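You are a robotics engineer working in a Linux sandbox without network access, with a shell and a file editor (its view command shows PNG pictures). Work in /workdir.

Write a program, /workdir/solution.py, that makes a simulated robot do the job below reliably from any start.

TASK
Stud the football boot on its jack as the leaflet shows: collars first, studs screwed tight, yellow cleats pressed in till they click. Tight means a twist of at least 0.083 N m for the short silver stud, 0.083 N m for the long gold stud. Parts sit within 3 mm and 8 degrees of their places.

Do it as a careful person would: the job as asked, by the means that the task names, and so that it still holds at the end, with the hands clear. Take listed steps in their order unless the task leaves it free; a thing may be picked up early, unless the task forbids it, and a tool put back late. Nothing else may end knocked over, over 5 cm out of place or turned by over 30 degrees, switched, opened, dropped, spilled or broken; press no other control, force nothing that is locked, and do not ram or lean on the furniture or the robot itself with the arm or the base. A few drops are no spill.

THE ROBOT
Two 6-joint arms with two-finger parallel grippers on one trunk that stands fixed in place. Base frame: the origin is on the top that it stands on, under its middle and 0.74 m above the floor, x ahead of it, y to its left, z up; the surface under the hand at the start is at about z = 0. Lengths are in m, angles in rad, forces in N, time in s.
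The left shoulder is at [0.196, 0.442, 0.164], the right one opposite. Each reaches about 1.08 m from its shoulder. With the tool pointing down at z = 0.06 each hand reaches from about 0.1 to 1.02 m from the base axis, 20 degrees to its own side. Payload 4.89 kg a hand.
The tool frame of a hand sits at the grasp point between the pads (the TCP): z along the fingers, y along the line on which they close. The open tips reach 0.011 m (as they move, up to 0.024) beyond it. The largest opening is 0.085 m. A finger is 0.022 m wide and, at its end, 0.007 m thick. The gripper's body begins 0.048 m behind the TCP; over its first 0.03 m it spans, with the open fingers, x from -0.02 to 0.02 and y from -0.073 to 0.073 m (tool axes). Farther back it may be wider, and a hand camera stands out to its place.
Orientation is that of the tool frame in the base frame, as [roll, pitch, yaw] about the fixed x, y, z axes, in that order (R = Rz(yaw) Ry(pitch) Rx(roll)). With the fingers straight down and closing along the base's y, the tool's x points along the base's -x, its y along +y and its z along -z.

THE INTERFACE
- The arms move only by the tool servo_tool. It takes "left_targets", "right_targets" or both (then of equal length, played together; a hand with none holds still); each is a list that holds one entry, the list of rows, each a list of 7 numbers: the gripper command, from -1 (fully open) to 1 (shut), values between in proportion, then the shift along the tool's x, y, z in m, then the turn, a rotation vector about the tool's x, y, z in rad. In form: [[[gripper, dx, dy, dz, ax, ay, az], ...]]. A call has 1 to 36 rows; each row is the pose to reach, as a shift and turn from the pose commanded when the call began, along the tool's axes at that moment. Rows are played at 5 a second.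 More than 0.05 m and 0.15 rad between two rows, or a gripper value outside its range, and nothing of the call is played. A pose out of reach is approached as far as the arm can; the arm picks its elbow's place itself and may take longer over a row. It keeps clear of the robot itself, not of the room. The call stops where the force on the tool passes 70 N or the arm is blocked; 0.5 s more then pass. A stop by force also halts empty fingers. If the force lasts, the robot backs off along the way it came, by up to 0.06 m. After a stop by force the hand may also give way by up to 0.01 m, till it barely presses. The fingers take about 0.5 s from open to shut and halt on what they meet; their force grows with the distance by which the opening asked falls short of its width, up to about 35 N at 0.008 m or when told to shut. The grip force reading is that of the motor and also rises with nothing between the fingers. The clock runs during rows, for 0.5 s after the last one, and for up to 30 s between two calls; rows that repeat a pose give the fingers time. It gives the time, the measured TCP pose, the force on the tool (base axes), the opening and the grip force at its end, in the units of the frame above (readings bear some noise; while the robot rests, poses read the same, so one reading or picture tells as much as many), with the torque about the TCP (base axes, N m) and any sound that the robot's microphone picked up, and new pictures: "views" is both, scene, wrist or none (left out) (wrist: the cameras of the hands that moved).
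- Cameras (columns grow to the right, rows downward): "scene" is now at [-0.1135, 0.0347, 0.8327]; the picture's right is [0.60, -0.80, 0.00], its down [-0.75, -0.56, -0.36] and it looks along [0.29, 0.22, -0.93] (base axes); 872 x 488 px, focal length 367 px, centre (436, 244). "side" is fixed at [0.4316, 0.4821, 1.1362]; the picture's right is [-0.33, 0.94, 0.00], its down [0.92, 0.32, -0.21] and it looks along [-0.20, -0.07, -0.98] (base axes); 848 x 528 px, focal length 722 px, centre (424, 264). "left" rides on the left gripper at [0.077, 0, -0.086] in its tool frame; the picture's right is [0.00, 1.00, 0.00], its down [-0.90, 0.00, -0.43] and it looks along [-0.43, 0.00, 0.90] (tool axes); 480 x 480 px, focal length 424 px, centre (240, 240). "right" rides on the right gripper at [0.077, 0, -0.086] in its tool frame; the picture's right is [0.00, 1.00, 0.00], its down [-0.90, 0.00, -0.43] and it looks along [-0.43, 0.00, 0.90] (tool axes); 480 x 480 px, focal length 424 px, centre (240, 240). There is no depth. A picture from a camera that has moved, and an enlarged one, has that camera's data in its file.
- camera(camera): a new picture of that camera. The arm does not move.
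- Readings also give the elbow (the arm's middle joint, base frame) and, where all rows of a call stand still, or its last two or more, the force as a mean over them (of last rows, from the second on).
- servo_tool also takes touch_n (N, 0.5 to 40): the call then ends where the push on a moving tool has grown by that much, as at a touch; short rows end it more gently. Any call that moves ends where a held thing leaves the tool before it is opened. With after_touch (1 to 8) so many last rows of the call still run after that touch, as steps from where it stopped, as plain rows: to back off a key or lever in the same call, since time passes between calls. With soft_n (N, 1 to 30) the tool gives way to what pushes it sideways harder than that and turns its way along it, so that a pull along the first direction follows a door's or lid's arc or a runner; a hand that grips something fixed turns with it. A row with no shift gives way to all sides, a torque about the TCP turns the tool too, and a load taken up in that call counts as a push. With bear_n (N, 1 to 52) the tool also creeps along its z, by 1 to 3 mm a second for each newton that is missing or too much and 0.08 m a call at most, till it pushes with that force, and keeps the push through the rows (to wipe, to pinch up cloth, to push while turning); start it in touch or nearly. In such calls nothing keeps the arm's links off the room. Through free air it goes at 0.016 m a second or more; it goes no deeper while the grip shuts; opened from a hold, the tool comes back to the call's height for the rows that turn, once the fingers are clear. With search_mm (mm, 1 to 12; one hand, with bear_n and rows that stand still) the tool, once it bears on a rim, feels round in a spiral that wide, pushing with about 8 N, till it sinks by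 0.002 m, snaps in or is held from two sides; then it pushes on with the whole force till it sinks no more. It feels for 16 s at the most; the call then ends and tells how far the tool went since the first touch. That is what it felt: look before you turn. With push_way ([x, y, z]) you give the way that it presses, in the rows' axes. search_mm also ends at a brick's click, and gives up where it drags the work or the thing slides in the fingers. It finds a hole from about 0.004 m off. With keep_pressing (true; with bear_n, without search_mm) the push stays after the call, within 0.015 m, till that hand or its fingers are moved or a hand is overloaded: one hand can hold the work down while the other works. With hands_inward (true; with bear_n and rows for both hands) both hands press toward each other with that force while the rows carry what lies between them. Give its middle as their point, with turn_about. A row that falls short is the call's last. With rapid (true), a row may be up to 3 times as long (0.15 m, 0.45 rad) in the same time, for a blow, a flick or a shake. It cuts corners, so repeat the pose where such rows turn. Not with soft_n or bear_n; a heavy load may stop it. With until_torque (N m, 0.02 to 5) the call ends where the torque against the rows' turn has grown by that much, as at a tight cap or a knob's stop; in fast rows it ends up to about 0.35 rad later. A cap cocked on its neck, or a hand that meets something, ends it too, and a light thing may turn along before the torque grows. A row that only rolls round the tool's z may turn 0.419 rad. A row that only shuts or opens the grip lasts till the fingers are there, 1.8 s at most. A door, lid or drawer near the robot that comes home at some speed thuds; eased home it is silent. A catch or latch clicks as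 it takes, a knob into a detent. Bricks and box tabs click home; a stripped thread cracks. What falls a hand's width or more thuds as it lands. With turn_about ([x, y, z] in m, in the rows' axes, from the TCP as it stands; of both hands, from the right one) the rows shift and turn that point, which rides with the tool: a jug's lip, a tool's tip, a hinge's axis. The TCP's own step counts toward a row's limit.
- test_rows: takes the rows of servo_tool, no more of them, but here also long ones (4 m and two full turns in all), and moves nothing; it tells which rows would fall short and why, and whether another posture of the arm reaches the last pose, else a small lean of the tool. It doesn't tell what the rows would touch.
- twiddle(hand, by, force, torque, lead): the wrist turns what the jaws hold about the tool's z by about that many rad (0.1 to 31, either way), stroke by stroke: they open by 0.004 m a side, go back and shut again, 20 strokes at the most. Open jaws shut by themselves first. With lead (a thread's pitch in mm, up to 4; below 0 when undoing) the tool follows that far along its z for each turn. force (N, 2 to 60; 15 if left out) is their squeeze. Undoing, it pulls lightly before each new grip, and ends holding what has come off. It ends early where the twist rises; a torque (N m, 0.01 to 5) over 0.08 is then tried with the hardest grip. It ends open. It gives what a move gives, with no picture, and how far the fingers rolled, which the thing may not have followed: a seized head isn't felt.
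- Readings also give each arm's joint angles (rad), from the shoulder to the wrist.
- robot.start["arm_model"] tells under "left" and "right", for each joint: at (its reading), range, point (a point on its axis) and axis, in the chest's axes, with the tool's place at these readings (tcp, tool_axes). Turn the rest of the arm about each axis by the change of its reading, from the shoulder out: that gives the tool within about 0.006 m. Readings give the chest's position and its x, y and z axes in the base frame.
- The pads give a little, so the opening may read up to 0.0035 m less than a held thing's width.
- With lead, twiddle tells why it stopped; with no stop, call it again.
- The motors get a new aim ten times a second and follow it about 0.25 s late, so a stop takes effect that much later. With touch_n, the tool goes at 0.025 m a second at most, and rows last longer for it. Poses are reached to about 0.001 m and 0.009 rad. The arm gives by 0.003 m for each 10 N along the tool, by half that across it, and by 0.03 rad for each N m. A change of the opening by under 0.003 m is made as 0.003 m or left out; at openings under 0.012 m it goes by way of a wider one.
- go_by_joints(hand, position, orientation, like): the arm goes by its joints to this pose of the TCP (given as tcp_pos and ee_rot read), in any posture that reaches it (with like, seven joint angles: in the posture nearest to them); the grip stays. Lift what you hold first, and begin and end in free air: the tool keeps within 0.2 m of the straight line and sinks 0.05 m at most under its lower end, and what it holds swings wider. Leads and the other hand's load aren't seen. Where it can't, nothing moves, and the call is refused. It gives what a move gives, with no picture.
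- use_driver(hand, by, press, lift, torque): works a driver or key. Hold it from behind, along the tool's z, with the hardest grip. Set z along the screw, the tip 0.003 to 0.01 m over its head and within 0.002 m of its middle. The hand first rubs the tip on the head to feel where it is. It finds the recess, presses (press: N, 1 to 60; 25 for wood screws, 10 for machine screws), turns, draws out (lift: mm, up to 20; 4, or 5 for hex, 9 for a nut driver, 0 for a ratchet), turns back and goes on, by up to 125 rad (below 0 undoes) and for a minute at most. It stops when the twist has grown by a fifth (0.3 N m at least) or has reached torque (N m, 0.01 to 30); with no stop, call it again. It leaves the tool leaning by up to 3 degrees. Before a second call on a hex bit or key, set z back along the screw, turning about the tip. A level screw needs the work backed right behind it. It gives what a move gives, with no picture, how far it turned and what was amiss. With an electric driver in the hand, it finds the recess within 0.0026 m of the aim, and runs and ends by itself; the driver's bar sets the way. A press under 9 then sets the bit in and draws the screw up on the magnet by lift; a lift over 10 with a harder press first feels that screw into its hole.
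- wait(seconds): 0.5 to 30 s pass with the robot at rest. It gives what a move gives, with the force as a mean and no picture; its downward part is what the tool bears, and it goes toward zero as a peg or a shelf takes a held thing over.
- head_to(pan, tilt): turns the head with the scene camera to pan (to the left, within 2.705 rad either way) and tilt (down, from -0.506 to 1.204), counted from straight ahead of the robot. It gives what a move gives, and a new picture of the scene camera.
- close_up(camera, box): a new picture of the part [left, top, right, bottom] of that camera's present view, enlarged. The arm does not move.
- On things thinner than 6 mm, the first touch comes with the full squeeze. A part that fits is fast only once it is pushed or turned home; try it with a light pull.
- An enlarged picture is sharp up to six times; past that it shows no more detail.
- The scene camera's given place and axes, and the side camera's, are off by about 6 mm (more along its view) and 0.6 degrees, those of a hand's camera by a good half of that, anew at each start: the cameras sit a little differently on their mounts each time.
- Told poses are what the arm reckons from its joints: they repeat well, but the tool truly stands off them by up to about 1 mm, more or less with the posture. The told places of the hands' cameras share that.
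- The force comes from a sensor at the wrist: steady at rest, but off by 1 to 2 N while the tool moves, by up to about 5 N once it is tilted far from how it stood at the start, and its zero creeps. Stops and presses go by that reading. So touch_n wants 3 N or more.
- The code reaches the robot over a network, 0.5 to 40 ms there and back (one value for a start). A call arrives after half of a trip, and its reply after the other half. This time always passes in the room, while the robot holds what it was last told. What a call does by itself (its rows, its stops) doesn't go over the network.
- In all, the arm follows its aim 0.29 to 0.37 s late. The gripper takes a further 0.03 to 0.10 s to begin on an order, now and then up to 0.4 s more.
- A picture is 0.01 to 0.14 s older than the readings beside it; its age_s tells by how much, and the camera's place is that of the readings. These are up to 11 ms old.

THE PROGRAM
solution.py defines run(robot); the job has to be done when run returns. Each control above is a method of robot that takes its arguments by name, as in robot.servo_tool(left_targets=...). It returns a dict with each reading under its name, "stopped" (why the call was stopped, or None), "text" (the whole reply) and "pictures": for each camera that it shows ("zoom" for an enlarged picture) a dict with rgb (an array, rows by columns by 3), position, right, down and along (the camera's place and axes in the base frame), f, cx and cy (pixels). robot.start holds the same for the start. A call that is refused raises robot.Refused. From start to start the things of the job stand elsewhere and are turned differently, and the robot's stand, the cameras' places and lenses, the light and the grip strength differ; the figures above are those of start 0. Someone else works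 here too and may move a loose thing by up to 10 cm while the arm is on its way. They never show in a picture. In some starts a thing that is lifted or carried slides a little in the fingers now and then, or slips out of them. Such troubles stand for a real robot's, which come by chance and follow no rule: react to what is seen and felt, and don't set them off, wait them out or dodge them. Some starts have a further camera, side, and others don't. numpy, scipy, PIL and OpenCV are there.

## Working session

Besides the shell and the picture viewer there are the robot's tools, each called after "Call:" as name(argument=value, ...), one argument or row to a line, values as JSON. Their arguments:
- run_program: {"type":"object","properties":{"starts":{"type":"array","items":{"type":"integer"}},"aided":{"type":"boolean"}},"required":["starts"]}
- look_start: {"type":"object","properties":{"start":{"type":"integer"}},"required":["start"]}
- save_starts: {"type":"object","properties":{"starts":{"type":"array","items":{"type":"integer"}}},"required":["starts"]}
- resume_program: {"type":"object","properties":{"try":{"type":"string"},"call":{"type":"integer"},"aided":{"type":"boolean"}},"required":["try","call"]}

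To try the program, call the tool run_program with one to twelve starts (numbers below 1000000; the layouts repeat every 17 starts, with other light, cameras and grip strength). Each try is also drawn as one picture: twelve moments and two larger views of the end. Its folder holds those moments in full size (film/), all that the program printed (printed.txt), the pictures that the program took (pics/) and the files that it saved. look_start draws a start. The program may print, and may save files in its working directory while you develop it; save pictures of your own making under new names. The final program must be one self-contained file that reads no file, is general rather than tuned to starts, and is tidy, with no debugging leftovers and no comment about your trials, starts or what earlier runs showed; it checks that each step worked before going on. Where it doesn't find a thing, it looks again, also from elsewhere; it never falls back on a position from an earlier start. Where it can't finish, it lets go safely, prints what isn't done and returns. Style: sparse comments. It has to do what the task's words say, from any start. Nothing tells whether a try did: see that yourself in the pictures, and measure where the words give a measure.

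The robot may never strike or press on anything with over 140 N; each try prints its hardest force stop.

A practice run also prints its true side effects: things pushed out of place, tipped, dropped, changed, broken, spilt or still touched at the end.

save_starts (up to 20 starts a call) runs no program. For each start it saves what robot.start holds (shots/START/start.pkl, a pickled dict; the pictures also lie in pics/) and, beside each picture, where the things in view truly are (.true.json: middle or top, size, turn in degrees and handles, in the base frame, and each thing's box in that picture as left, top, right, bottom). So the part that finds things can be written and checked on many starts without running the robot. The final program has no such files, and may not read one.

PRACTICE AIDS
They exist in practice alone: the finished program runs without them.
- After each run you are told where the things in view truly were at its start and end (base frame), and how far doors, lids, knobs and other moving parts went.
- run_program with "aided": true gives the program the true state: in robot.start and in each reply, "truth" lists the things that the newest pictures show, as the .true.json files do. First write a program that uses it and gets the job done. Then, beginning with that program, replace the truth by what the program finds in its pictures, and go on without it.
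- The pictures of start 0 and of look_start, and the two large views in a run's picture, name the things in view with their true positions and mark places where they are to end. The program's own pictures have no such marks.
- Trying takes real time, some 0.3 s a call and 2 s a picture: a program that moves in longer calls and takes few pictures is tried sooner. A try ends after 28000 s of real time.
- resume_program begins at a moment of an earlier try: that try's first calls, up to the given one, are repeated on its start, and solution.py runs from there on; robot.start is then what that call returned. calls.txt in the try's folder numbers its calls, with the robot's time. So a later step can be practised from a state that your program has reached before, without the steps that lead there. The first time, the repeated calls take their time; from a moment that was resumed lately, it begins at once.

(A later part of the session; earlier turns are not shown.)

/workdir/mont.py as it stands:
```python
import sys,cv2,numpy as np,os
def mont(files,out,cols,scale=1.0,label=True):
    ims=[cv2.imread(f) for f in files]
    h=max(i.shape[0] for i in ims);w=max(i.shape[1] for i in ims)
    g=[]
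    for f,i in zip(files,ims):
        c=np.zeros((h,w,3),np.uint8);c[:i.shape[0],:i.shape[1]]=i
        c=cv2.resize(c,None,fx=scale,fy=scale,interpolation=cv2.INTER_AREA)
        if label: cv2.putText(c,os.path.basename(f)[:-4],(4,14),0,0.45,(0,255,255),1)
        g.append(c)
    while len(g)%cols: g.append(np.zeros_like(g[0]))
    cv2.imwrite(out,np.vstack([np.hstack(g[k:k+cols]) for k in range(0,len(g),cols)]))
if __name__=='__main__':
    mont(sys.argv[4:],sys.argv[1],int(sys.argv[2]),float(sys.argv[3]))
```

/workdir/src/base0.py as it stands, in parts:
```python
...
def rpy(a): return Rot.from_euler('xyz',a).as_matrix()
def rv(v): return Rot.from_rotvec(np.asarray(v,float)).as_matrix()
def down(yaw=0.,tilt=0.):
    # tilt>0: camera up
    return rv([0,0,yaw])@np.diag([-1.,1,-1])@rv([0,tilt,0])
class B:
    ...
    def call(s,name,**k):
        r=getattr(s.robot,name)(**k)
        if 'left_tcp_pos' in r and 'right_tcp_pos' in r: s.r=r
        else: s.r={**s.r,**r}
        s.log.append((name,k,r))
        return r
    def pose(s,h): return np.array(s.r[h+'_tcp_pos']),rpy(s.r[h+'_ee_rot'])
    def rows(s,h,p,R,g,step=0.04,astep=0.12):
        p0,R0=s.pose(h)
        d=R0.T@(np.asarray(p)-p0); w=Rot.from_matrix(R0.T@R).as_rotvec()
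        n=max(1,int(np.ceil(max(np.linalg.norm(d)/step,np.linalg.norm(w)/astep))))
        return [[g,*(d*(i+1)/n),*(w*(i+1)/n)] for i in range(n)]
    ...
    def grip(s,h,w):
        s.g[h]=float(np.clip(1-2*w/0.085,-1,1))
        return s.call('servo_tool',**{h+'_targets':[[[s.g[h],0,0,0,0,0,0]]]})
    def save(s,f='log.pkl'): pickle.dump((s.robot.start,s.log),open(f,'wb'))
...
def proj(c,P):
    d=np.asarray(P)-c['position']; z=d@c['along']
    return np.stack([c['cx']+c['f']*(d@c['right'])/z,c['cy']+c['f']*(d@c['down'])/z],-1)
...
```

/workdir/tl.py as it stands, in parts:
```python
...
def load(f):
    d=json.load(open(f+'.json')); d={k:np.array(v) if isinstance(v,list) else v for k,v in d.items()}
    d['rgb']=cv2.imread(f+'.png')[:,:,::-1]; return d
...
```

```bash
cd /workdir; cat runs/006*/printed.txt | tr -s ' ' | cut -c1-130
```

```text
[-0. 0. -0. 0. 0. 0.] [-0.3 -0.7 -0.4] [-1. -0. 1.] [0.674, -0.243, 0.0, 2.456, 2.215, 1.571, 0.674] [0.6, 0.2, 0.4]
[-0.2 0. -0. 0. 0. 0. ] [-0.3 -0.7 -0.4] [-1. -0. 1.] [0.674, -0.243, 0.0, 2.456, 2.215, 1.571, 0.674] [0.4, 0.3, 0.3]
[-0.4 0. -0. 0. 0. 0. ] [-0.3 -0.7 -0.4] [-1. -0. 1.] [0.674, -0.243, 0.0, 2.456, 2.215, 1.571, 0.674] [0.4, 0.1, 0.6]
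[-0.6 0. -0. 0. 0. 0. ] [-0.3 -0.7 -0.4] [-1. -0. 1.] [0.674, -0.243, 0.0, 2.456, 2.215, 1.571, 0.674] [0.6, 0.2, 0.2]
[-0.8 0. -0. 0. 0. 0. ] [-0.3 -0.7 -0.4] [-1. -0. 1.] [0.674, -0.243, 0.0, 2.456, 2.215, 1.571, 0.674] [0.4, 0.1, 0.3]
[-1. 0. -0. 0. 0. 0.] [-1.1 -0.9 -0.3] [-1. -0. 1.] [0.675, -0.244, 0.0, 2.457, 2.213, 1.571, 0.675] [0.5, 0.4, 0.3]
[-1.2 0. -0. 0. 0. 0. ] [-1. -0.8 -0.3] [-1. -0. 1.] [0.675, -0.244, 0.0, 2.457, 2.213, 1.571, 0.675] [0.5, 0.5, 0.5]
[-1.4 0. -0. 0. 0. 0. ] [-1. -0.9 -0.3] [-1. -0. 1.] [0.675, -0.244, 0.0, 2.457, 2.213, 1.571, 0.675] [0.6, 0.6, 0.2]
[-1.6 0. -0. 0. 0. 0. ] [-1. -0.9 -0.3] [-1. -0. 1.] [0.675, -0.244, 0.0, 2.457, 2.213, 1.571, 0.675] [0.5, 0.4, 0.3]
[-1.8 0. -0. 0. 0. 0. ] [-1. -0.9 -0.3] [-1. -0. 1.] [0.675, -0.244, 0.0, 2.457, 2.213, 1.571, 0.675] [0.5, 0.5, 0.4]
[-2. 0. -0. 0. 0. 0.] [-2.3 0.4 -0.5] [-1. -0. 1.] [0.681, -0.243, 0.0, 2.457, 2.215, 1.571, 0.681] [0.3, 0.3, 0.4]
[-2.2 0. -0. 0. 0. 0. ] [-2.3 0.4 -0.5] [-1. -0. 1.] [0.681, -0.243, 0.0, 2.457, 2.215, 1.571, 0.681] [0.4, 0.3, 0.4]
[-2.4 0. -0. 0. 0. 0. ] [-2.3 0.4 -0.5] [-1. -0. 1.] [0.681, -0.243, 0.0, 2.457, 2.215, 1.571, 0.681] [0.3, 0.3, 0.3]
[-2.2 0. -0. 0. 0. 0. ] [-2.3 0.4 -0.5] [-1. -0. 1.] [0.681, -0.243, 0.0, 2.457, 2.215, 1.571, 0.681] [0.3, 0.5, 0.6]
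[-2. 0. -0. 0. 0. 0.] [-2.3 0.4 -0.5] [-1. -0. 1.] [0.681, -0.243, 0.0, 2.457, 2.215, 1.571, 0.681] [0.2, 0.4, 0.3]
[-1.8 0. -0. 0. 0. 0. ] [-2.3 0.4 -0.5] [-1. -0. 1.] [0.681, -0.243, 0.0, 2.457, 2.215, 1.571, 0.681] [0.2, 0.3, 0.4]
[-1.6 0. -0. 0. 0. 0. ] [-2.3 0.4 -0.5] [-1. -0. 1.] [0.681, -0.243, 0.0, 2.457, 2.215, 1.571, 0.681] [0.2, 0.3, 0.4]
[-1.4 0. -0. 0. 0. 0. ] [-1.3 -0.8 -0.5] [-1. -0. 1.] [0.675, -0.244, 0.0, 2.457, 2.213, 1.571, 0.675] [0.0, 0.3, 0.3]
[-1.2 0. -0. 0. 0. 0. ] [-1.3 -0.7 -0.5] [-1. -0. 1.] [0.675, -0.244, 0.0, 2.457, 2.213, 1.571, 0.675] [0.0, 0.3, 0.1]
[-1. 0. -0. 0. 0. 0.] [-1.3 -0.7 -0.5] [-1. -0. 1.] [0.675, -0.244, 0.0, 2.457, 2.213, 1.571, 0.675] [0.1, 0.1, 0.4]
[-0.8 0. -0. 0. 0. 0. ] [-1.3 -0.7 -0.5] [-1. -0. 1.] [0.675, -0.244, 0.0, 2.457, 2.213, 1.571, 0.675] [0.0, 0.3, 0.0]
[-0.6 0. -0. 0. 0. 0. ] [-1.3 -0.7 -0.5] [-1. -0. 1.] [0.675, -0.244, 0.0, 2.457, 2.213, 1.571, 0.675] [0.1, 0.1, 0.3]
[-0.4 0. -0. 0. 0. 0. ] [-0.2 -0.7 -0.5] [-1. -0. 1.] [0.674, -0.243, 0.0, 2.456, 2.215, 1.571, 0.674] [0.1, 0.2, -0.2]
[-0.2 0. -0. 0. 0. 0. ] [-0.2 -0.7 -0.6] [-1. -0. 1.] [0.674, -0.243, 0.0, 2.456, 2.215, 1.571, 0.674] [0.1, 0.4, -0.2]
[-0. 0. -0. 0. 0. 0.] [-0.2 -0.8 -0.6] [-1. -0. 1.] [0.674, -0.243, 0.0, 2.456, 2.215, 1.571, 0.674] [0.0, 0.3, -0.3]

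[-0. 0.2 -0. 0. 0. 0. ] [-0.2 -0.7 -0.6] [-1. -0. 1.] [0.674, -0.243, 0.0, 2.456, 2.215, 1.571, 0.674] [0.3, 0.4, -0.2]
[-0. 0.4 -0. 0. 0. 0. ] [-0.2 0.5 -0.7] [-1. -0. 1.] [0.677, -0.239, 0.0, 2.454, 2.215, 1.571, 0.677] [-0.1, 0.3, -0.2]
[-0. 0.6 -0. 0. 0. 0. ] [-0.3 0.5 -0.7] [-1. -0. 1.] [0.677, -0.239, 0.0, 2.454, 2.215, 1.571, 0.677] [-0.1, 0.3, -0.1]
[-0. 0.8 -0. 0. 0. 0. ] [-0.3 0.5 -0.7] [-1. -0. 1.] [0.677, -0.239, 0.0, 2.454, 2.215, 1.571, 0.677] [0.0, 0.0, -0.2]
[-0. 1. -0. 0. 0. 0.] [-0.3 0.5 -0.7] [-1. -0. 1.] [0.677, -0.239, 0.0, 2.454, 2.215, 1.571, 0.677] [0.0, 0.2, -0.1]
[-0. 1.2 -0. 0. 0. 0. ] [-0.3 0.5 -0.7] [-1. -0. 1.] [0.677, -0.239, 0.0, 2.454, 2.215, 1.571, 0.677] [0.0, 0.3, -0.2]
[-0. 1.4 -0. 0. 0. 0. ] [-0.2 1.3 -0.4] [-1. -0. 1.] [0.679, -0.237, 0.0, 2.452, 2.217, 1.571, 0.679] [0.4, 0.1, -0.2]
[-0. 1.6 -0. 0. 0. 0. ] [-0.2 1.3 -0.4] [-1. -0. 1.] [0.679, -0.237, 0.0, 2.452, 2.217, 1.571, 0.679] [0.4, 0.3, -0.1]
[-0. 1.8 -0. 0. 0. 0. ] [-0.2 1.3 -0.4] [-1. -0. 1.] [0.679, -0.237, 0.0, 2.452, 2.217, 1.571, 0.679] [0.3, 0.3, -0.1]
[-0. 2. -0. 0. 0. 0.] [-0.2 1.3 -0.4] [-1. -0. 1.] [0.679, -0.237, 0.0, 2.452, 2.217, 1.571, 0.679] [0.5, 0.2, -0.3]
[-0. 2.2 -0. 0. 0. 0. ] [-0.2 1.3 -0.4] [-1. -0. 1.] [0.679, -0.237, 0.0, 2.452, 2.217, 1.571, 0.679] [0.3, 0.4, -0.1]
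[-0. 2.4 -0. 0. 0. 0. ] [-0.4 2.5 -0.6] [-1. -0. 1.] [0.682, -0.234, 0.0, 2.45, 2.217, 1.571, 0.682] [0.0, -0.1, -0.2]
[-0. 2.2 -0. 0. 0. 0. ] [-0.4 2.5 -0.5] [-1. -0. 1.] [0.682, -0.234, 0.0, 2.45, 2.217, 1.571, 0.682] [-0.1, 0.0, -0.4]
[-0. 2. -0. 0. 0. 0.] [-0.3 1.2 -0.5] [-1. -0. 1.] [0.679, -0.237, 0.0, 2.452, 2.217, 1.571, 0.679] [0.0, 0.0, -0.2]
[-0. 1.8 -0. 0. 0. 0. ] [-0.3 1.2 -0.5] [-1. -0. 1.] [0.679, -0.237, 0.0, 2.452, 2.217, 1.571, 0.679] [0.1, -0.1, -0.1]
[-0. 1.6 -0. 0. 0. 0. ] [-0.3 1.2 -0.5] [-1. -0. 1.] [0.679, -0.237, 0.0, 2.452, 2.217, 1.571, 0.679] [0.1, -0.1, -0.1]
[-0. 1.4 -0. 0. 0. 0. ] [-0.3 1.2 -0.5] [-1. -0. 1.] [0.679, -0.237, 0.0, 2.452, 2.217, 1.571, 0.679] [0.1, -0.1, -0.1]
[-0. 1.2 -0. 0. 0. 0. ] [-0.3 1.2 -0.5] [-1. -0. 1.] [0.679, -0.237, 0.0, 2.452, 2.217, 1.571, 0.679] [0.1, -0.1, 0.0]
[-0. 1. -0. 0. 0. 0.] [-0.1 0.4 -0.6] [-1. -0. 1.] [0.677, -0.239, 0.0, 2.456, 2.217, 1.571, 0.677] [0.0, 0.2, -0.4]
[-0. 0.8 -0. 0. 0. 0. ] [-0.1 0.4 -0.5] [-1. -0. 1.] [0.677, -0.239, 0.0, 2.454, 2.217, 1.571, 0.677] [-0.1, 0.0, -0.4]
[-0. 0.6 -0. 0. 0. 0. ] [-0.1 0.4 -0.6] [-1. -0. 1.] [0.677, -0.239, 0.0, 2.454, 2.217, 1.571, 0.677] [-0.1, 0.1, -0.3]
[-0. 0.4 -0. 0. 0. 0. ] [-0.1 0.4 -0.6] [-1. -0. 1.] [0.677, -0.239, 0.0, 2.454, 2.217, 1.571, 0.677] [0.0, 0.2, -0.5]
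[-0. 0.2 -0. 0. 0. 0. ] [-0.1 0.4 -0.5] [-1. -0. 1.] [0.677, -0.239, 0.0, 2.454, 2.217, 1.571, 0.677] [-0.1, 0.1, -0.4]
[-0. 0. -0. 0. 0. 0.] [-0.3 -0.6 -0.9] [-1. -0. 1.] [0.674, -0.243, 0.0, 2.457, 2.215, 1.571, 0.674] [-0.1, 0.5, -0.3]

[-0. 0. -0.2 0. 0. 0. ] [-0.2 -0.6 -0.9] [-1. -0. 1.] [0.674, -0.243, 0.0, 2.456, 2.215, 1.571, 0.674] [0.1, 0.5, -0.1]
[-0. 0. -0.4 0. 0. 0. ] [-0.2 -0.6 -0.9] [-1. -0. 1.] [0.674, -0.243, 0.0, 2.457, 2.215, 1.571, 0.674] [0.4, 0.4, -0.2]
[-0. 0. -0.6 0. 0. 0. ] [-0.2 -0.6 -0.9] [-1. -0. 1.] [0.674, -0.243, 0.0, 2.456, 2.215, 1.571, 0.674] [0.1, 0.4, -0.2]
[-0. 0. -0.8 0. 0. 0. ] [-0.2 -0.6 -0.9] [-1. -0. 1.] [0.674, -0.243, 0.0, 2.457, 2.215, 1.571, 0.674] [0.3, 0.5, 0.0]
[-0. 0. -1. 0. 0. 0.] [-0.2 -0.6 -0.9] [-1. -0. 1.] [0.674, -0.243, 0.0, 2.457, 2.215, 1.571, 0.674] [0.0, 0.3, -0.3]
[-0. 0. -1.2 0. 0. 0. ] [ 0. -0.6 -1.8] [-1. -0. 1.] [0.674, -0.239, 0.0, 2.457, 2.218, 1.571, 0.674] [0.1, 0.3, -0.3]
[-0. 0. -1.4 0. 0. 0. ] [ 0. -0.6 -1.8] [-1. -0. 1.] [0.674, -0.239, 0.0, 2.457, 2.218, 1.571, 0.674] [0.1, 0.5, -0.2]
[-0. 0. -1.6 0. 0. 0. ] [ 0. -0.6 -1.8] [-1. -0. 1.] [0.674, -0.239, 0.0, 2.457, 2.218, 1.571, 0.674] [0.1, 0.3, -0.4]
[-0. 0. -1.8 0. 0. 0. ] [ 0. -0.6 -1.8] [-1. -0. 1.] [0.674, -0.239, 0.0, 2.457, 2.218, 1.571, 0.674] [0.0, 0.4, -0.3]
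[-0. 0. -2. 0. 0. 0.] [ 0. -0.6 -1.8] [-1. -0. 1.] [0.674, -0.239, 0.0, 2.457, 2.218, 1.571, 0.674] [0.1, 0.4, 0.0]
[-0. 0. -2.2 0. 0. 0. ] [ 0. -0.7 -3. ] [-1. -0. 1.] [0.674, -0.237, 0.0, 2.459, 2.224, 1.571, 0.674] [0.4, 0.4, 0.0]
[-0. 0. -2.4 0. 0. 0. ] [ 0.1 -0.7 -2.9] [-1. -0. 1.] [0.674, -0.237, 0.0, 2.459, 2.224, 1.571, 0.674] [0.4, 0.4, 0.2]
[-0. 0. -2.2 0. 0. 0. ] [ 0.1 -0.7 -2.9] [-1. -0. 1.] [0.674, -0.237, 0.0, 2.459, 2.224, 1.571, 0.674] [0.5, 0.3, 0.0]
[-0. 0. -2. 0. 0. 0.] [ 0.1 -0.7 -2.9] [-1. -0. 1.] [0.674, -0.237, 0.0, 2.459, 2.224, 1.571, 0.674] [0.2, 0.2, 0.1]
[-0. 0. -1.8 0. 0. 0. ] [-0.1 -0.3 -1.8] [-1. -0. 1.] [0.674, -0.239, 0.0, 2.457, 2.22, 1.571, 0.674] [0.1, 0.7, -0.1]
[-0. 0. -1.6 0. 0. 0. ] [-0.1 -0.4 -1.8] [-1. -0. 1.] [0.674, -0.239, 0.0, 2.457, 2.218, 1.571, 0.674] [0.1, 0.4, -0.1]
[-0. 0. -1.4 0. 0. 0. ] [-0.1 -0.4 -1.8] [-1. -0. 1.] [0.674, -0.239, 0.0, 2.457, 2.218, 1.571, 0.674] [0.0, 0.7, 0.0]
[-0. 0. -1.2 0. 0. 0. ] [-0.1 -0.4 -1.8] [-1. -0. 1.] [0.674, -0.239, 0.0, 2.457, 2.218, 1.571, 0.674] [0.1, 0.7, -0.2]
[-0. 0. -1. 0. 0. 0.] [-0.1 -0.4 -1.8] [-1. -0. 1.] [0.674, -0.239, 0.0, 2.457, 2.218, 1.571, 0.674] [0.0, 0.7, -0.1]
[-0. 0. -0.8 0. 0. 0. ] [ 0. -0.8 -0.7] [-1. -0. 1.] [0.674, -0.241, 0.0, 2.457, 2.215, 1.571, 0.674] [0.1, 0.5, -0.4]
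[-0. 0. -0.6 0. 0. 0. ] [ 0. -0.8 -0.7] [-1. -0. 1.] [0.674, -0.241, 0.0, 2.457, 2.215, 1.571, 0.674] [0.1, 0.5, -0.5]
[-0. 0. -0.4 0. 0. 0. ] [ 0. -0.8 -0.8] [-1. -0. 1.] [0.674, -0.241, 0.0, 2.457, 2.215, 1.571, 0.674] [0.1, 0.6, -0.5]
[-0. 0. -0.2 0. 0. 0. ] [ 0. -0.8 -0.8] [-1. -0. 1.] [0.674, -0.241, 0.0, 2.457, 2.215, 1.571, 0.674] [0.2, 0.5, -0.6]
[-0. 0. -0. 0. 0. 0.] [ 0. -0.8 -0.8] [-1. -0. 1.] [0.674, -0.241, 0.0, 2.457, 2.215, 1.571, 0.674] [0.1, 0.7, -0.4]

[-0. 0. -0. 0. 0. 2.] [ 0. -0.8 -0.7] [-1. -0. 1.] [0.674, -0.241, 0.0, 2.457, 2.215, 1.571, 0.674] [0.1, 0.6, -0.6]
[-0. 0. -0. 0. 0. 4.] [ 0. -0.8 -0.8] [-1. -0. 1.] [0.674, -0.241, 0.0, 2.457, 2.215, 1.571, 0.674] [0.2, 0.5, -0.5]
[-0. 0. -0. 0. 0. 6.] [ 0. -0.8 -0.7] [-1. -0. 1.] [0.674, -0.241, 0.0, 2.457, 2.215, 1.571, 0.674] [0.2, 0.5, -0.5]
[-0. 0. -0. 0. 0. 8.] [ 0. -0.8 -0.8] [1. 0. 9.] [0.674, -0.241, 0.0, 2.457, 2.215, 1.571, 0.682] [0.6, 0.4, -0.2]
[-0. 0. -0. 0. 0. 10.] [ 0. -0.7 -0.8] [1. 0. 9.] [0.674, -0.241, 0.0, 2.457, 2.215, 1.571, 0.682] [0.7, 0.3, -0.3]
[-0. 0. -0. 0. 0. 12.] [ 0. -0.7 -0.8] [1. 0. 9.] [0.674, -0.241, 0.0, 2.457, 2.215, 1.571, 0.682] [0.6, 0.4, -0.3]
[-0. 0. -0. 0. 0. 14.] [ 0. -0.7 -0.8] [1. 0. 9.] [0.674, -0.241, 0.0, 2.457, 2.215, 1.571, 0.682] [0.7, 0.2, -0.1]
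[-0. 0. -0. 0. 0. 16.] [ 0. -0.5 0.4] [-1. -0. 18.] [0.674, -0.244, 0.0, 2.456, 2.211, 1.571, 0.691] [0.0, 0.1, -0.3]
[-0. 0. -0. 0. 0. 18.] [ 0. -0.5 0.4] [-1. -0. 18.] [0.674, -0.244, 0.0, 2.456, 2.211, 1.571, 0.691] [0.0, 0.1, -0.3]
[-0. 0. -0. 0. 0. 20.] [ 0. -0.5 0.4] [-1. -0. 18.] [0.674, -0.244, 0.0, 2.456, 2.211, 1.571, 0.691] [0.1, 0.2, -0.4]
[-0. 0. -0. 0. 0. 22.] [ 0. -0.5 0.4] [-1. -0. 18.] [0.674, -0.244, 0.0, 2.456, 2.211, 1.571, 0.691] [0.0, 0.1, -0.2]
[-0. 0. -0. 0. 0. 24.] [ 0. -0.5 0.4] [-1. -0. 18.] [0.674, -0.244, 0.0, 2.456, 2.211, 1.571, 0.691] [0.0, 0.1, -0.3]
[-0. 0. -0. 0. 0. 22.] [ 0. -0.5 0.4] [-1. -0. 18.] [0.674, -0.244, 0.0, 2.456, 2.211, 1.571, 0.691] [0.1, 0.1, -0.4]
[-0. 0. -0. 0. 0. 20.] [ 0. -0.5 0.4] [-1. -0. 18.] [0.674, -0.244, 0.0, 2.456, 2.211, 1.571, 0.691] [0.1, 0.3, -0.3]
[-0. 0. -0. 0. 0. 18.] [ 0. -0.5 0.4] [-1. -0. 18.] [0.674, -0.244, 0.0, 2.456, 2.211, 1.571, 0.691] [0.1, 0.1, -0.2]
[-0. 0. -0. 0. 0. 16.] [ 0. -0.5 0.4] [-1. -0. 18.] [0.674, -0.244, 0.0, 2.456, 2.211, 1.571, 0.691] [0.1, 0.3, -0.2]
[-0. 0. -0. 0. 0. 14.] [ 0. -0.5 0.4] [-1. -0. 18.] [0.674, -0.244, 0.0, 2.456, 2.211, 1.571, 0.691] [0.0, 0.2, -0.5]
[-0. 0. -0. 0. 0. 12.] [ 0.1 -0.5 0.4] [1. 0. 9.] [0.674, -0.244, 0.0, 2.456, 2.211, 1.571, 0.682] [0.3, 0.3, 0.0]
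[-0. 0. -0. 0. 0. 10.] [ 0. -0.5 0.4] [1. 0. 9.] [0.674, -0.244, 0.0, 2.456, 2.211, 1.571, 0.682] [0.2, 0.3, 0.0]
[-0. 0. -0. 0. 0. 8.] [ 0.1 -0.5 0.4] [1. 0. 9.] [0.674, -0.244, 0.0, 2.456, 2.211, 1.571, 0.682] [0.3, 0.4, 0.1]
[-0. 0. -0. 0. 0. 6.] [ 0. -0.5 0.4] [1. 0. 9.] [0.674, -0.244, 0.0, 2.456, 2.211, 1.571, 0.682] [0.3, 0.5, 0.2]
[-0. 0. -0. 0. 0. 4.] [ 0. -0.5 0.4] [1. 0. 9.] [0.674, -0.244, 0.0, 2.456, 2.211, 1.571, 0.682] [0.3, 0.4, 0.2]
[-0. 0. -0. 0. 0. 2.] [ 0.1 -0.5 0.4] [ 0. -0. -0.] [0.674, -0.244, 0.0, 2.456, 2.211, 1.571, 0.674] [0.5, 0.3, 0.2]
[-0. 0. -0. 0. 0. 0.] [ 0.1 -0.5 0.4] [ 0. -0. -0.] [0.674, -0.244, 0.0, 2.456, 2.211, 1.571, 0.674] [0.4, 0.5, 0.3]

[-0. 0. -0. 0. 2. 0.] [ 0.1 -0.5 0.4] [ 0. -0. -0.] [0.674, -0.244, 0.0, 2.456, 2.211, 1.571, 0.674] [0.4, 0.3, 0.3]
[-0. 0. -0. 0. 4. 0.] [ 0.1 -0.5 0.4] [ 0. -0. -0.] [0.674, -0.244, 0.0, 2.456, 2.211, 1.571, 0.674] [0.4, 0.4, 0.2]
[-0. 0. -0. 0. 6. 0.] [ 0. -0.5 0.3] [-1. 9. -0.] [0.67, -0.241, 0.0, 2.45, 2.203, 1.566, 0.67] [0.1, 0.3, 0.0]
[-0. 0. -0. 0. 8. 0.] [ 0.2 -0.5 0.4] [-1. 9. -0.] [0.67, -0.241, 0.0, 2.45, 2.203, 1.566, 0.67] [0.0, 0.2, -0.1]
[-0. 0. -0. 0. 10. 0.] [ 0.1 -0.5 0.4] [-1. 9. -0.] [0.67, -0.241, 0.0, 2.45, 2.203, 1.566, 0.67] [0.2, 0.4, -0.2]
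[-0. 0. -0. 0. 12. 0.] [ 0.1 -0.5 0.4] [-1. 9. -0.] [0.67, -0.241, 0.0, 2.45, 2.203, 1.566, 0.67] [0.2, 0.2, 0.1]
[-0. 0. -0. 0. 14. 0.] [ 0.2 -0.5 0.4] [-1. 9. -0.] [0.67, -0.241, 0.0, 2.45, 2.203, 1.566, 0.67] [0.3, 0.4, 0.0]
[-0. 0. -0. 0. 16. 0.] [ 0.2 -0.5 0.3] [ 1. 17. -0.] [0.667, -0.239, 0.0, 2.447, 2.194, 1.56, 0.667] [0.1, 0.3, 0.0]
[-0. 0. -0. 0. 18. 0.] [ 0.2 -0.5 0.4] [ 1. 17. -0.] [0.667, -0.239, 0.0, 2.447, 2.194, 1.56, 0.667] [0.0, 0.3, 0.0]
[-0. 0. -0. 0. 20. 0.] [ 0.2 -0.5 0.4] [ 1. 17. -0.] [0.667, -0.239, 0.0, 2.447, 2.194, 1.56, 0.667] [0.1, 0.4, -0.1]
[-0. 0. -0. 0. 22. 0.] [ 0.2 -0.5 0.4] [ 1. 17. -0.] [0.667, -0.239, 0.0, 2.447, 2.194, 1.56, 0.667] [-0.1, 0.2, 0.0]
[-0. 0. -0. 0. 24. 0.] [ 0.4 -0.5 0.3] [ 2. 24. 1.] [0.663, -0.237, 0.0, 2.443, 2.187, 1.557, 0.661] [-0.1, 0.2, -0.2]
[-0. 0. -0. 0. 22. 0.] [ 0.3 -0.5 0.3] [ 2. 26. 1.] [0.661, -0.236, 0.0, 2.443, 2.187, 1.555, 0.661] [-0.3, 0.3, -0.4]
[-0. 0. -0. 0. 20. 0.] [ 0.2 -0.5 0.3] [-1. 17. 1.] [0.667, -0.239, 0.0, 2.447, 2.196, 1.56, 0.667] [-0.5, 0.3, -0.3]
[-0. 0. -0. 0. 18. 0.] [ 0.2 -0.5 0.3] [-1. 17. 1.] [0.667, -0.239, 0.0, 2.447, 2.196, 1.56, 0.667] [-0.2, 0.4, -0.4]
[-0. 0. -0. 0. 16. 0.] [ 0.2 -0.5 0.3] [-1. 17. 1.] [0.667, -0.239, 0.0, 2.447, 2.196, 1.56, 0.667] [-0.2, 0.3, -0.5]
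[-0. 0. -0. 0. 14. 0.] [ 0.2 -0.5 0.3] [-1. 17. 1.] [0.667, -0.239, 0.0, 2.447, 2.196, 1.56, 0.667] [-0.3, 0.3, -0.3]
[-0. 0. -0. 0. 12. 0.] [ 0.2 -0.4 0.3] [1. 8. 0.] [0.67, -0.241, 0.0, 2.452, 2.204, 1.566, 0.67] [0.0, 0.5, -0.4]
[-0. 0. -0. 0. 10. 0.] [ 0.1 -0.5 0.3] [1. 8. 0.] [0.67, -0.241, 0.0, 2.452, 2.204, 1.566, 0.67] [0.1, 0.3, -0.5]
[-0. 0. -0. 0. 8. 0.] [ 0.1 -0.5 0.3] [1. 8. 0.] [0.67, -0.241, 0.0, 2.452, 2.204, 1.566, 0.67] [-0.2, 0.4, -0.5]
[-0. 0. -0. 0. 6. 0.] [ 0.1 -0.5 0.3] [1. 8. 0.] [0.67, -0.241, 0.0, 2.452, 2.204, 1.566, 0.67] [0.0, 0.5, -0.6]
[-0. 0. -0. 0. 4. 0.] [ 0.1 -0.5 0.3] [1. 8. 0.] [0.67, -0.241, 0.0, 2.452, 2.204, 1.566, 0.67] [0.0, 0.4, -0.3]
[-0. 0. -0. 0. 2. 0.] [ 0.1 -0.5 0.3] [-2. 0. -0.] [0.674, -0.244, 0.0, 2.456, 2.213, 1.571, 0.674] [0.1, 0.1, -0.1]
[-0. 0. -0. 0. 0. 0.] [ 0. -0.5 0.3] [-2. 0. -0.] [0.674, -0.244, 0.0, 2.456, 2.213, 1.571, 0.674] [0.2, 0.1, -0.2]
```

```bash
cd /workdir; cat > src/kin0.py <<'E'
MIRROR=np.diag([1.,-1,1])
BASE=np.array([0.06,-0.42,0.164])
UPPER,FORE,SIDE,WRIST,TOOL=0.425,0.392,0.134,0.1,0.242
LO=np.array([-2.967,-1.658,0.035,-1.152,-2.967,-3.054]); HI=np.array([2.967,1.955,2.862,4.765,2.967,3.054])
def fk(h,q):
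    e=np.array([np.cos(q[0]),np.sin(q[0]),0]); n=np.array([-e[1],e[0],0]); Z=np.array([0,0,1.])
    d=lambda a: np.sin(a)*e+np.cos(a)*Z
    elbow=BASE+UPPER*d(q[1]); w1=elbow+FORE*d(q[1]+q[2])
    a=q[1]+q[2]-q[3]+np.pi/2
    v=d(a); w2=w1+SIDE*n; w3=w2+WRIST*v
    z=np.sin(q[4])*d(a+np.pi/2)+np.cos(q[4])*n
    x=-v*np.cos(q[5])-np.cross(z,v)*np.sin(q[5])
    R=np.stack([x,np.cross(z,x),z],1); p=w3+TOOL*z
    return (p,R) if h=='right' else (MIRROR@p,MIRROR@R@MIRROR)
def ik(h,p,R):
    if h=='left': p,R=MIRROR@p,MIRROR@R@MIRROR
    z=R[:,2]; w3=p-TOOL*z-BASE; r=np.hypot(w3[0],w3[1])
    if r<SIDE+0.01: return None
    q0=np.arctan2(w3[1],w3[0])-np.arcsin(SIDE/r)
    e=np.array([np.cos(q0),np.sin(q0),0]); n=np.array([-e[1],e[0],0])
    q4=np.arccos(np.clip(z@n,-1,1)); a=np.arctan2(-z[2],-(-z@e))  if False else np.arctan2(z@e,z[2])%(2*np.pi)-np.pi/2
    v=np.sin(a)*e+np.array([0,0,np.cos(a)])
    w=w3-WRIST*v; s,t=w@e,w[2]
    c=(s*s+t*t-UPPER**2-FORE**2)/(2*UPPER*FORE)
    if abs(c)>1: return None
    q2=np.arccos(c); q1=np.arctan2(s,t)-np.arctan2(FORE*np.sin(q2),UPPER+FORE*c)
    q5=np.arctan2(-R[:,0]@np.cross(z,v),-R[:,0]@v)
    return np.array([q0,q1,q2,q1+q2-a+np.pi/2,q4,q5])
E
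python3 - <<'E'
exec(open('src/base0.py').read());exec(open('src/kin0.py').read())
st,log=pickle.load(open('runs/004_start4/log.pkl','rb'))
for n,k,r in log[::2]:
    if n!='servo_tool': continue
    h='left' if 'left_targets' in k else 'right'
    q=np.delete(r[h+'_joint angles'],2); p,R=fk(h,q)
    print(h,(p-r[h+'_tcp_pos'])*1000,Rot.from_matrix(R.T@rpy(r[h+'_ee_rot'])).as_rotvec(),ik(h,np.array(r[h+'_tcp_pos']),rpy(r[h+'_ee_rot']))-q)
E
```

```text
right [ 0.0123 -0.2315  0.5198] [-0.0006  0.      0.0006] [ 0.0002  0.0004  0.0011  0.0015 -0.0006  0.0008]
right [0.0291 0.4116 0.1367] [0.0001 0.0003 0.0004] [-0.0008 -0.0002  0.0006  0.0005  0.0003 -0.0004]
right [-0.5977  0.2458  0.251 ] [ 0.0006 -0.0012  0.0019] [-0.0004  0.001  -0.0003  0.0018  0.001   0.0015]
right [ 0.6218 -0.2025 -0.0461] [-0.0013 -0.0002  0.0004] [ 0.0006 -0.0014  0.0012  0.0007 -0.001   0.001 ]
right [-0.3288  0.4692 -0.087 ] [0.0012 0.0002 0.0016] [-0.001  -0.0007  0.0001 -0.0014  0.0001  0.0011]
right [0.6216 0.0124 0.6908] [-0.0002  0.0003  0.0012] [ 0.0003 -0.0011  0.0023  0.0011  0.0003  0.0015]
right [-0.1757  0.1609 -0.2132] [ 0.0007  0.0007 -0.0016] [-0.0001 -0.0004 -0.0002  0.0007  0.0002 -0.0008]
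left [-0.3694 -0.3698 -0.4815] [-0.0002 -0.003  -0.0006] [-0.001  -0.0014  0.0004  0.002   0.0002 -0.0004]
left [-0.4486  0.0314 -0.4039] [-0.0008 -0.0022  0.0012] [ 0.0005 -0.0009 -0.0003  0.0009  0.0007 -0.0007]
left [ 0.2898  0.107  -0.0234] [0.0008 0.0008 0.0006] [ 0.0009 -0.     -0.0002 -0.0011  0.0008  0.0003]
```

```bash
cd /workdir; cat > src/base1.py <<'E'
def ang(R): return Rot.from_matrix(R).as_rotvec()
def reach(w): return 0.0244-0.0134*(max(w-0.01,0)/0.075)**2.2
class C(B):
    def __init__(s,robot):
        super().__init__(robot); s.cmd={h:s.pose(h) for h in ('left','right')}
    def show(s,h,t=''):
        r=s.r; print(t,r['time'],r[h+'_tcp_pos'],r[h+'_ft_force'],r[h+'_ft_torque'],r[h+'_gripper_width'],r[h+'_gripper_force'],'|',' / '.join(l for l in r['text'].split('\n') if not l.startswith(('left_','right_','time','chest','head','left joints','right joints'))))
    def play(s,h,poses,**k):
        while poses:
            p0,R0=s.cmd[h]; rows=[]
            for p,R in poses[:36]:
                w=ang(R0.T@R)
                if np.linalg.norm(w)>2.8: break
                rows.append([float(x) for x in [s.g[h],*(R0.T@(p-p0)),*w]])
            last=len(rows)==len(poses)
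            r=s.call('servo_tool',**{h+'_targets':[rows]},**(k if last else {}))
            s.cmd[h]=poses[len(rows)-1]; poses=poses[len(rows):]
            if r['stopped'] or 'bear_n' in k:
                s.cmd[h]=s.pose(h); s.show(h,'STOP'); break
        return r
    def line(s,h,p,R=None,step=0.03,hold=1,**k):
        p0,R0=s.cmd[h]; R=R0 if R is None else R; p=np.array(p,float); w=ang(R0.T@R)
        n=max(1,int(np.ceil(max(np.linalg.norm(p-p0)/step,np.linalg.norm(w)/0.12))))
        return s.play(h,[(p0+(p-p0)*t,R0@rv(w*t)) for t in [(i+1)/n for i in range(n)]+[1]*hold],**k)
    def swing(s,h,p,R,**k):
        p0,R0=s.cmd[h]; p=np.array(p,float); q0=ik(h,p0,R0); q1=ik(h,p,R); print('q',q1)
        n=1
        while True:
            P=[(p0,R0)]+[(p0+(p-p0)*t,fk(h,q0+(q1-q0)*t)[1]) for t in np.arange(1,n+1)/n]
            if all(np.linalg.norm(a[0]-b[0])<0.045 and np.linalg.norm(ang(a[1].T@b[1]))<0.14 for a,b in zip(P,P[1:])): break
            n+=1
        return s.play(h,P[1:-1]+[(p,R)]*2,**k)
    def zoom(s,h,P,z=4,pic=None):
        pic=pic or s.call('camera',camera=h)['pictures'][h]
        u,v=proj(pic,P); d=240/z; s.call('close_up',camera=h,box=[u-d,v-d,u+d,v+d])
def pol(a): return np.array([np.cos(a),np.sin(a),0])
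E
cat > src/e4.py <<'E'
def run(robot):
    b=C(robot); Z=np.array([0,0,1.])
    h='left'
    b.swing('right',[0.3,-0.55,0.38],down(-0.5))
    b.swing(h,[0.335,0.24,0.2],down())
    b.grip(h,0.028)
    b.line(h,[0.335,0.24,0.016+0.0244-0.001],step=0.02); b.zoom(h,[0.335,0.24,0.02],3)
    b.grip(h,0.016); b.show(h,'collar')
    b.line(h,[0.335,0.24,0.18])
    tgt=np.array([0.379,0.0245,0.117])
    b.swing(h,tgt+[0,0,0.045],down()); b.zoom(h,tgt+[0,0,0.01],3)
    b.line(h,tgt+[0,0,0.02],step=0.003,touch_n=3); b.show(h,'collar down');b.zoom(h,tgt,3)
    b.grip(h,0.028); b.line(h,tgt+[0,0,0.08]); b.zoom(h,tgt,5)
    # stud
    a=np.radians(-49); u=pol(a); c=np.array([0.308,-0.042,0.0065]); top=c-u*0.0108
    t=np.radians(40); R=down(a,-t)
    corner=top+u*0.0012; corner[2]=0.001
    xs=u*np.cos(t)+Z*np.sin(t)
    p=corner+0.011*xs-R[:,2]*0.0244
    b.swing(h,[0.28,0.0,0.2],down(a))
    b.swing(h,p+Z*0.04,R); b.zoom(h,c,4)
    b.line(h,p,step=0.01); b.zoom(h,c,4)
    b.grip(h,0); b.show(h,'stud')
    tipT=R.T@(top+u*0.0216-b.pose(h)[0])
    b.line(h,p+Z*0.06); b.zoom(h,c+Z*0.06,4); b.show(h)
    hole=np.array([0.335,-0.14,0.016])
    b.swing(h,[0.3,-0.14,0.13],down(a))
    R2=down(np.radians(-175),np.pi/2-t)
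    p2=hole-R2@tipT
    b.swing(h,p2+Z*0.06,R2)
    b.line(h,p2+Z*0.004,step=0.02); b.zoom(h,hole+Z*0.01,4)
    b.call('close_up',camera='scene',box=[490,215,570,275])
    b.line(h,p2-Z*0.008,step=0.002,touch_n=4); print(b.pose(h)[0]-p2); b.zoom(h,hole+Z*0.01,4)
    b.call('close_up',camera='scene',box=[490,215,570,275])
    b.grip(h,0.028); b.zoom(h,hole+Z*0.01,4)
    b.line(h,p2+Z*0.06)
    b.swing(h,hole+Z*0.07,down()); b.zoom(h,hole+Z*0.005,5)
    b.save()
E
cat src/base0.py src/kin0.py src/base1.py src/e4.py > solution.py
```

```text
(no output)
```

Call:
run_program(
  starts=[4],
)

```text
start 4: the program ran to its end; ended at 46 s after 47 calls; force stops 0; side effects: none; picture: runs/007_start4/film.png
truly, at the start (base frame, m): red stud collar middle [0.335, 0.24, 0.02], turned -90.0 degrees; red stud collar middle [0.336, 0.29, 0.02], turned -86.0 degrees; red stud collar middle [0.351, 0.34, 0.015], turned -85.0 degrees; red stud collar middle [0.372, 0.247, 0.012], turned -107.0 degrees; red stud collar middle [0.395, 0.29, 0.02], turned -90.0 degrees; red stud collar middle [0.395, 0.34, 0.02], turned -90.0 degrees; short silver stud middle [0.256, -0.21, 0.006], turned 65.0 degrees; short silver stud middle [0.243, 0.053, 0.006], turned -64.0 degrees; short silver stud middle [0.308, -0.042, 0.006], turned -49.0 degrees; short silver stud middle [0.551, -0.177, 0.006], turned -169.0 degrees; long gold stud middle [0.19, 0.082, 0.006], turned 112.0 degrees; long gold stud middle [0.53, -0.226, 0.006], turned -8.0 degrees; yellow cleat middle [0.584, -0.267, 0.004], turned -77.0 degrees; yellow cleat middle [0.471, -0.033, 0.004], turned 162.0 degrees; leaflet middle [0.619, 0.067, 0.133], turned -91.0 degrees; small brush wheel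 middle [0.395, -0.405, 0.017], turned -90.0 degrees
truly, at the end (base frame, m): red stud collar middle [0.379, 0.024, 0.122], turned -90.0 degrees; red stud collar middle [0.336, 0.29, 0.02], turned -86.0 degrees; red stud collar middle [0.351, 0.34, 0.015], turned -85.0 degrees; red stud collar middle [0.372, 0.247, 0.012], turned -107.0 degrees; red stud collar middle [0.395, 0.29, 0.02], turned -90.0 degrees; red stud collar middle [0.395, 0.34, 0.02], turned -90.0 degrees; short silver stud middle [0.256, -0.21, 0.006], turned 65.0 degrees; short silver stud middle [0.243, 0.053, 0.006], turned -64.0 degrees; short silver stud middle [0.318, -0.048, 0.006], turned -1.0 degrees; short silver stud middle [0.551, -0.177, 0.006], turned -169.0 degrees; long gold stud middle [0.19, 0.082, 0.006], turned 112.0 degrees; long gold stud middle [0.53, -0.226, 0.006], turned -8.0 degrees; yellow cleat middle [0.584, -0.267, 0.004], turned -77.0 degrees; small brush wheel middle [0.395, -0.405, 0.017], turned -90.0 degrees; steel flange middle [0.275, -0.43, 0.004], turned -90.0 degrees; leaflet middle [0.619, 0.067, 0.133], turned -91.0 degrees
q [-1.0096 -0.5983  1.8931  1.2948  1.5708 -0.5096]
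q [ 0.1596 -0.4284  2.2799  1.8515  1.5708  0.1596]
collar 9.9 [0.3347, 0.2397, 0.0397] [-0.4, -0.1, 0.3] [0.03, -0.06, 0.0] 0.0193 21.0 | 
q [0.6252 0.1022 1.9537 2.0559 1.5708 0.6252]
STOP 15.9 [0.3788, 0.0243, 0.1437] [0.1, -0.4, 0.4] [0.06, -0.02, 0.02] 0.0184 19.1 | stopped in row 9 (left hand): the force on the tool changed by as much as was asked; the commanded pose now lies on the row's line, as far along as the tool got
collar down 15.9 [0.3788, 0.0243, 0.1437] [0.1, -0.4, 0.4] [0.06, -0.02, 0.02] 0.0184 19.1 | stopped in row 9 (left hand): the force on the tool changed by as much as was asked; the commanded pose now lies on the row's line, as far along as the tool got
q [ 0.8018 -0.0203  1.9753  1.955   1.5708 -0.0535]
q [ 0.8014  0.3463  2.5073  3.551   1.5362 -0.0413]
stud 25.1 [0.2966, -0.0286, 0.0272] [-0.4, 0.1, 3.0] [0.11, 0.06, -0.01] 0.0 25.8 | 
 26.4 [0.297, -0.0288, 0.0868] [0.0, 0.1, 1.2] [0.09, 0.04, -0.03] 0.0 25.8 | 4.00 times; it has an f, cx and cy of its own
q [0.9442 0.3634 1.7113 2.0746 1.5708 0.0889]
q [ 1.2186  0.5376  1.9004  2.7404  2.4029 -1.9702]
STOP 36.6 [0.3143, -0.1418, 0.0399] [1.7, -1.4, 1.8] [0.11, 0.27, 0.15] 0.0 25.2 | stopped in row 8 (left hand): the force on the tool changed by as much as was asked; the commanded pose now lies on the row's line, as far along as the tool got
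[-0.0001  0.0002 -0.0045]
q [0.8978 0.4483 1.7153 2.1636 1.5708 0.8978]
```

```bash
cd /workdir; cd runs/007*/; cat printed.txt; tail -3 calls.txt; python3 /workdir/mont.py /workdir/my/a.png 5 0.6 pics/*zoom.png
```

```text
q [-1.0096 -0.5983  1.8931  1.2948  1.5708 -0.5096]
q [ 0.1596 -0.4284  2.2799  1.8515  1.5708  0.1596]
collar 9.9 [0.3347, 0.2397, 0.0397] [-0.4, -0.1, 0.3] [0.03, -0.06, 0.0] 0.0193 21.0 | 
q [0.6252 0.1022 1.9537 2.0559 1.5708 0.6252]
STOP 15.9 [0.3788, 0.0243, 0.1437] [0.1, -0.4, 0.4] [0.06, -0.02, 0.02] 0.0184 19.1 | stopped in row 9 (left hand): the force on the tool changed by as much as was asked; the commanded pose now lies on the row's line, as far along as the tool got
collar down 15.9 [0.3788, 0.0243, 0.1437] [0.1, -0.4, 0.4] [0.06, -0.02, 0.02] 0.0184 19.1 | stopped in row 9 (left hand): the force on the tool changed by as much as was asked; the commanded pose now lies on the row's line, as far along as the tool got
q [ 0.8018 -0.0203  1.9753  1.955   1.5708 -0.0535]
q [ 0.8014  0.3463  2.5073  3.551   1.5362 -0.0413]
stud 25.1 [0.2966, -0.0286, 0.0272] [-0.4, 0.1, 3.0] [0.11, 0.06, -0.01] 0.0 25.8 | 
 26.4 [0.297, -0.0288, 0.0868] [0.0, 0.1, 1.2] [0.09, 0.04, -0.03] 0.0 25.8 | 4.00 times; it has an f, cx and cy of its own
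q [0.9442 0.3634 1.7113 2.0746 1.5708 0.0889]
q [ 1.2186  0.5376  1.9004  2.7404  2.4029 -1.9702]
STOP 36.6 [0.3143, -0.1418, 0.0399] [1.7, -1.4, 1.8] [0.11, 0.27, 0.15] 0.0 25.2 | stopped in row 8 (left hand): the force on the tool changed by as much as was asked; the commanded pose now lies on the row's line, as far along as the tool got
[-0.0001  0.0002 -0.0045]
q [0.8978 0.4483 1.7153 2.1636 1.5708 0.8978]
45 45.6 s servo_tool
46 45.6 s camera
47 45.6 s close_up
```

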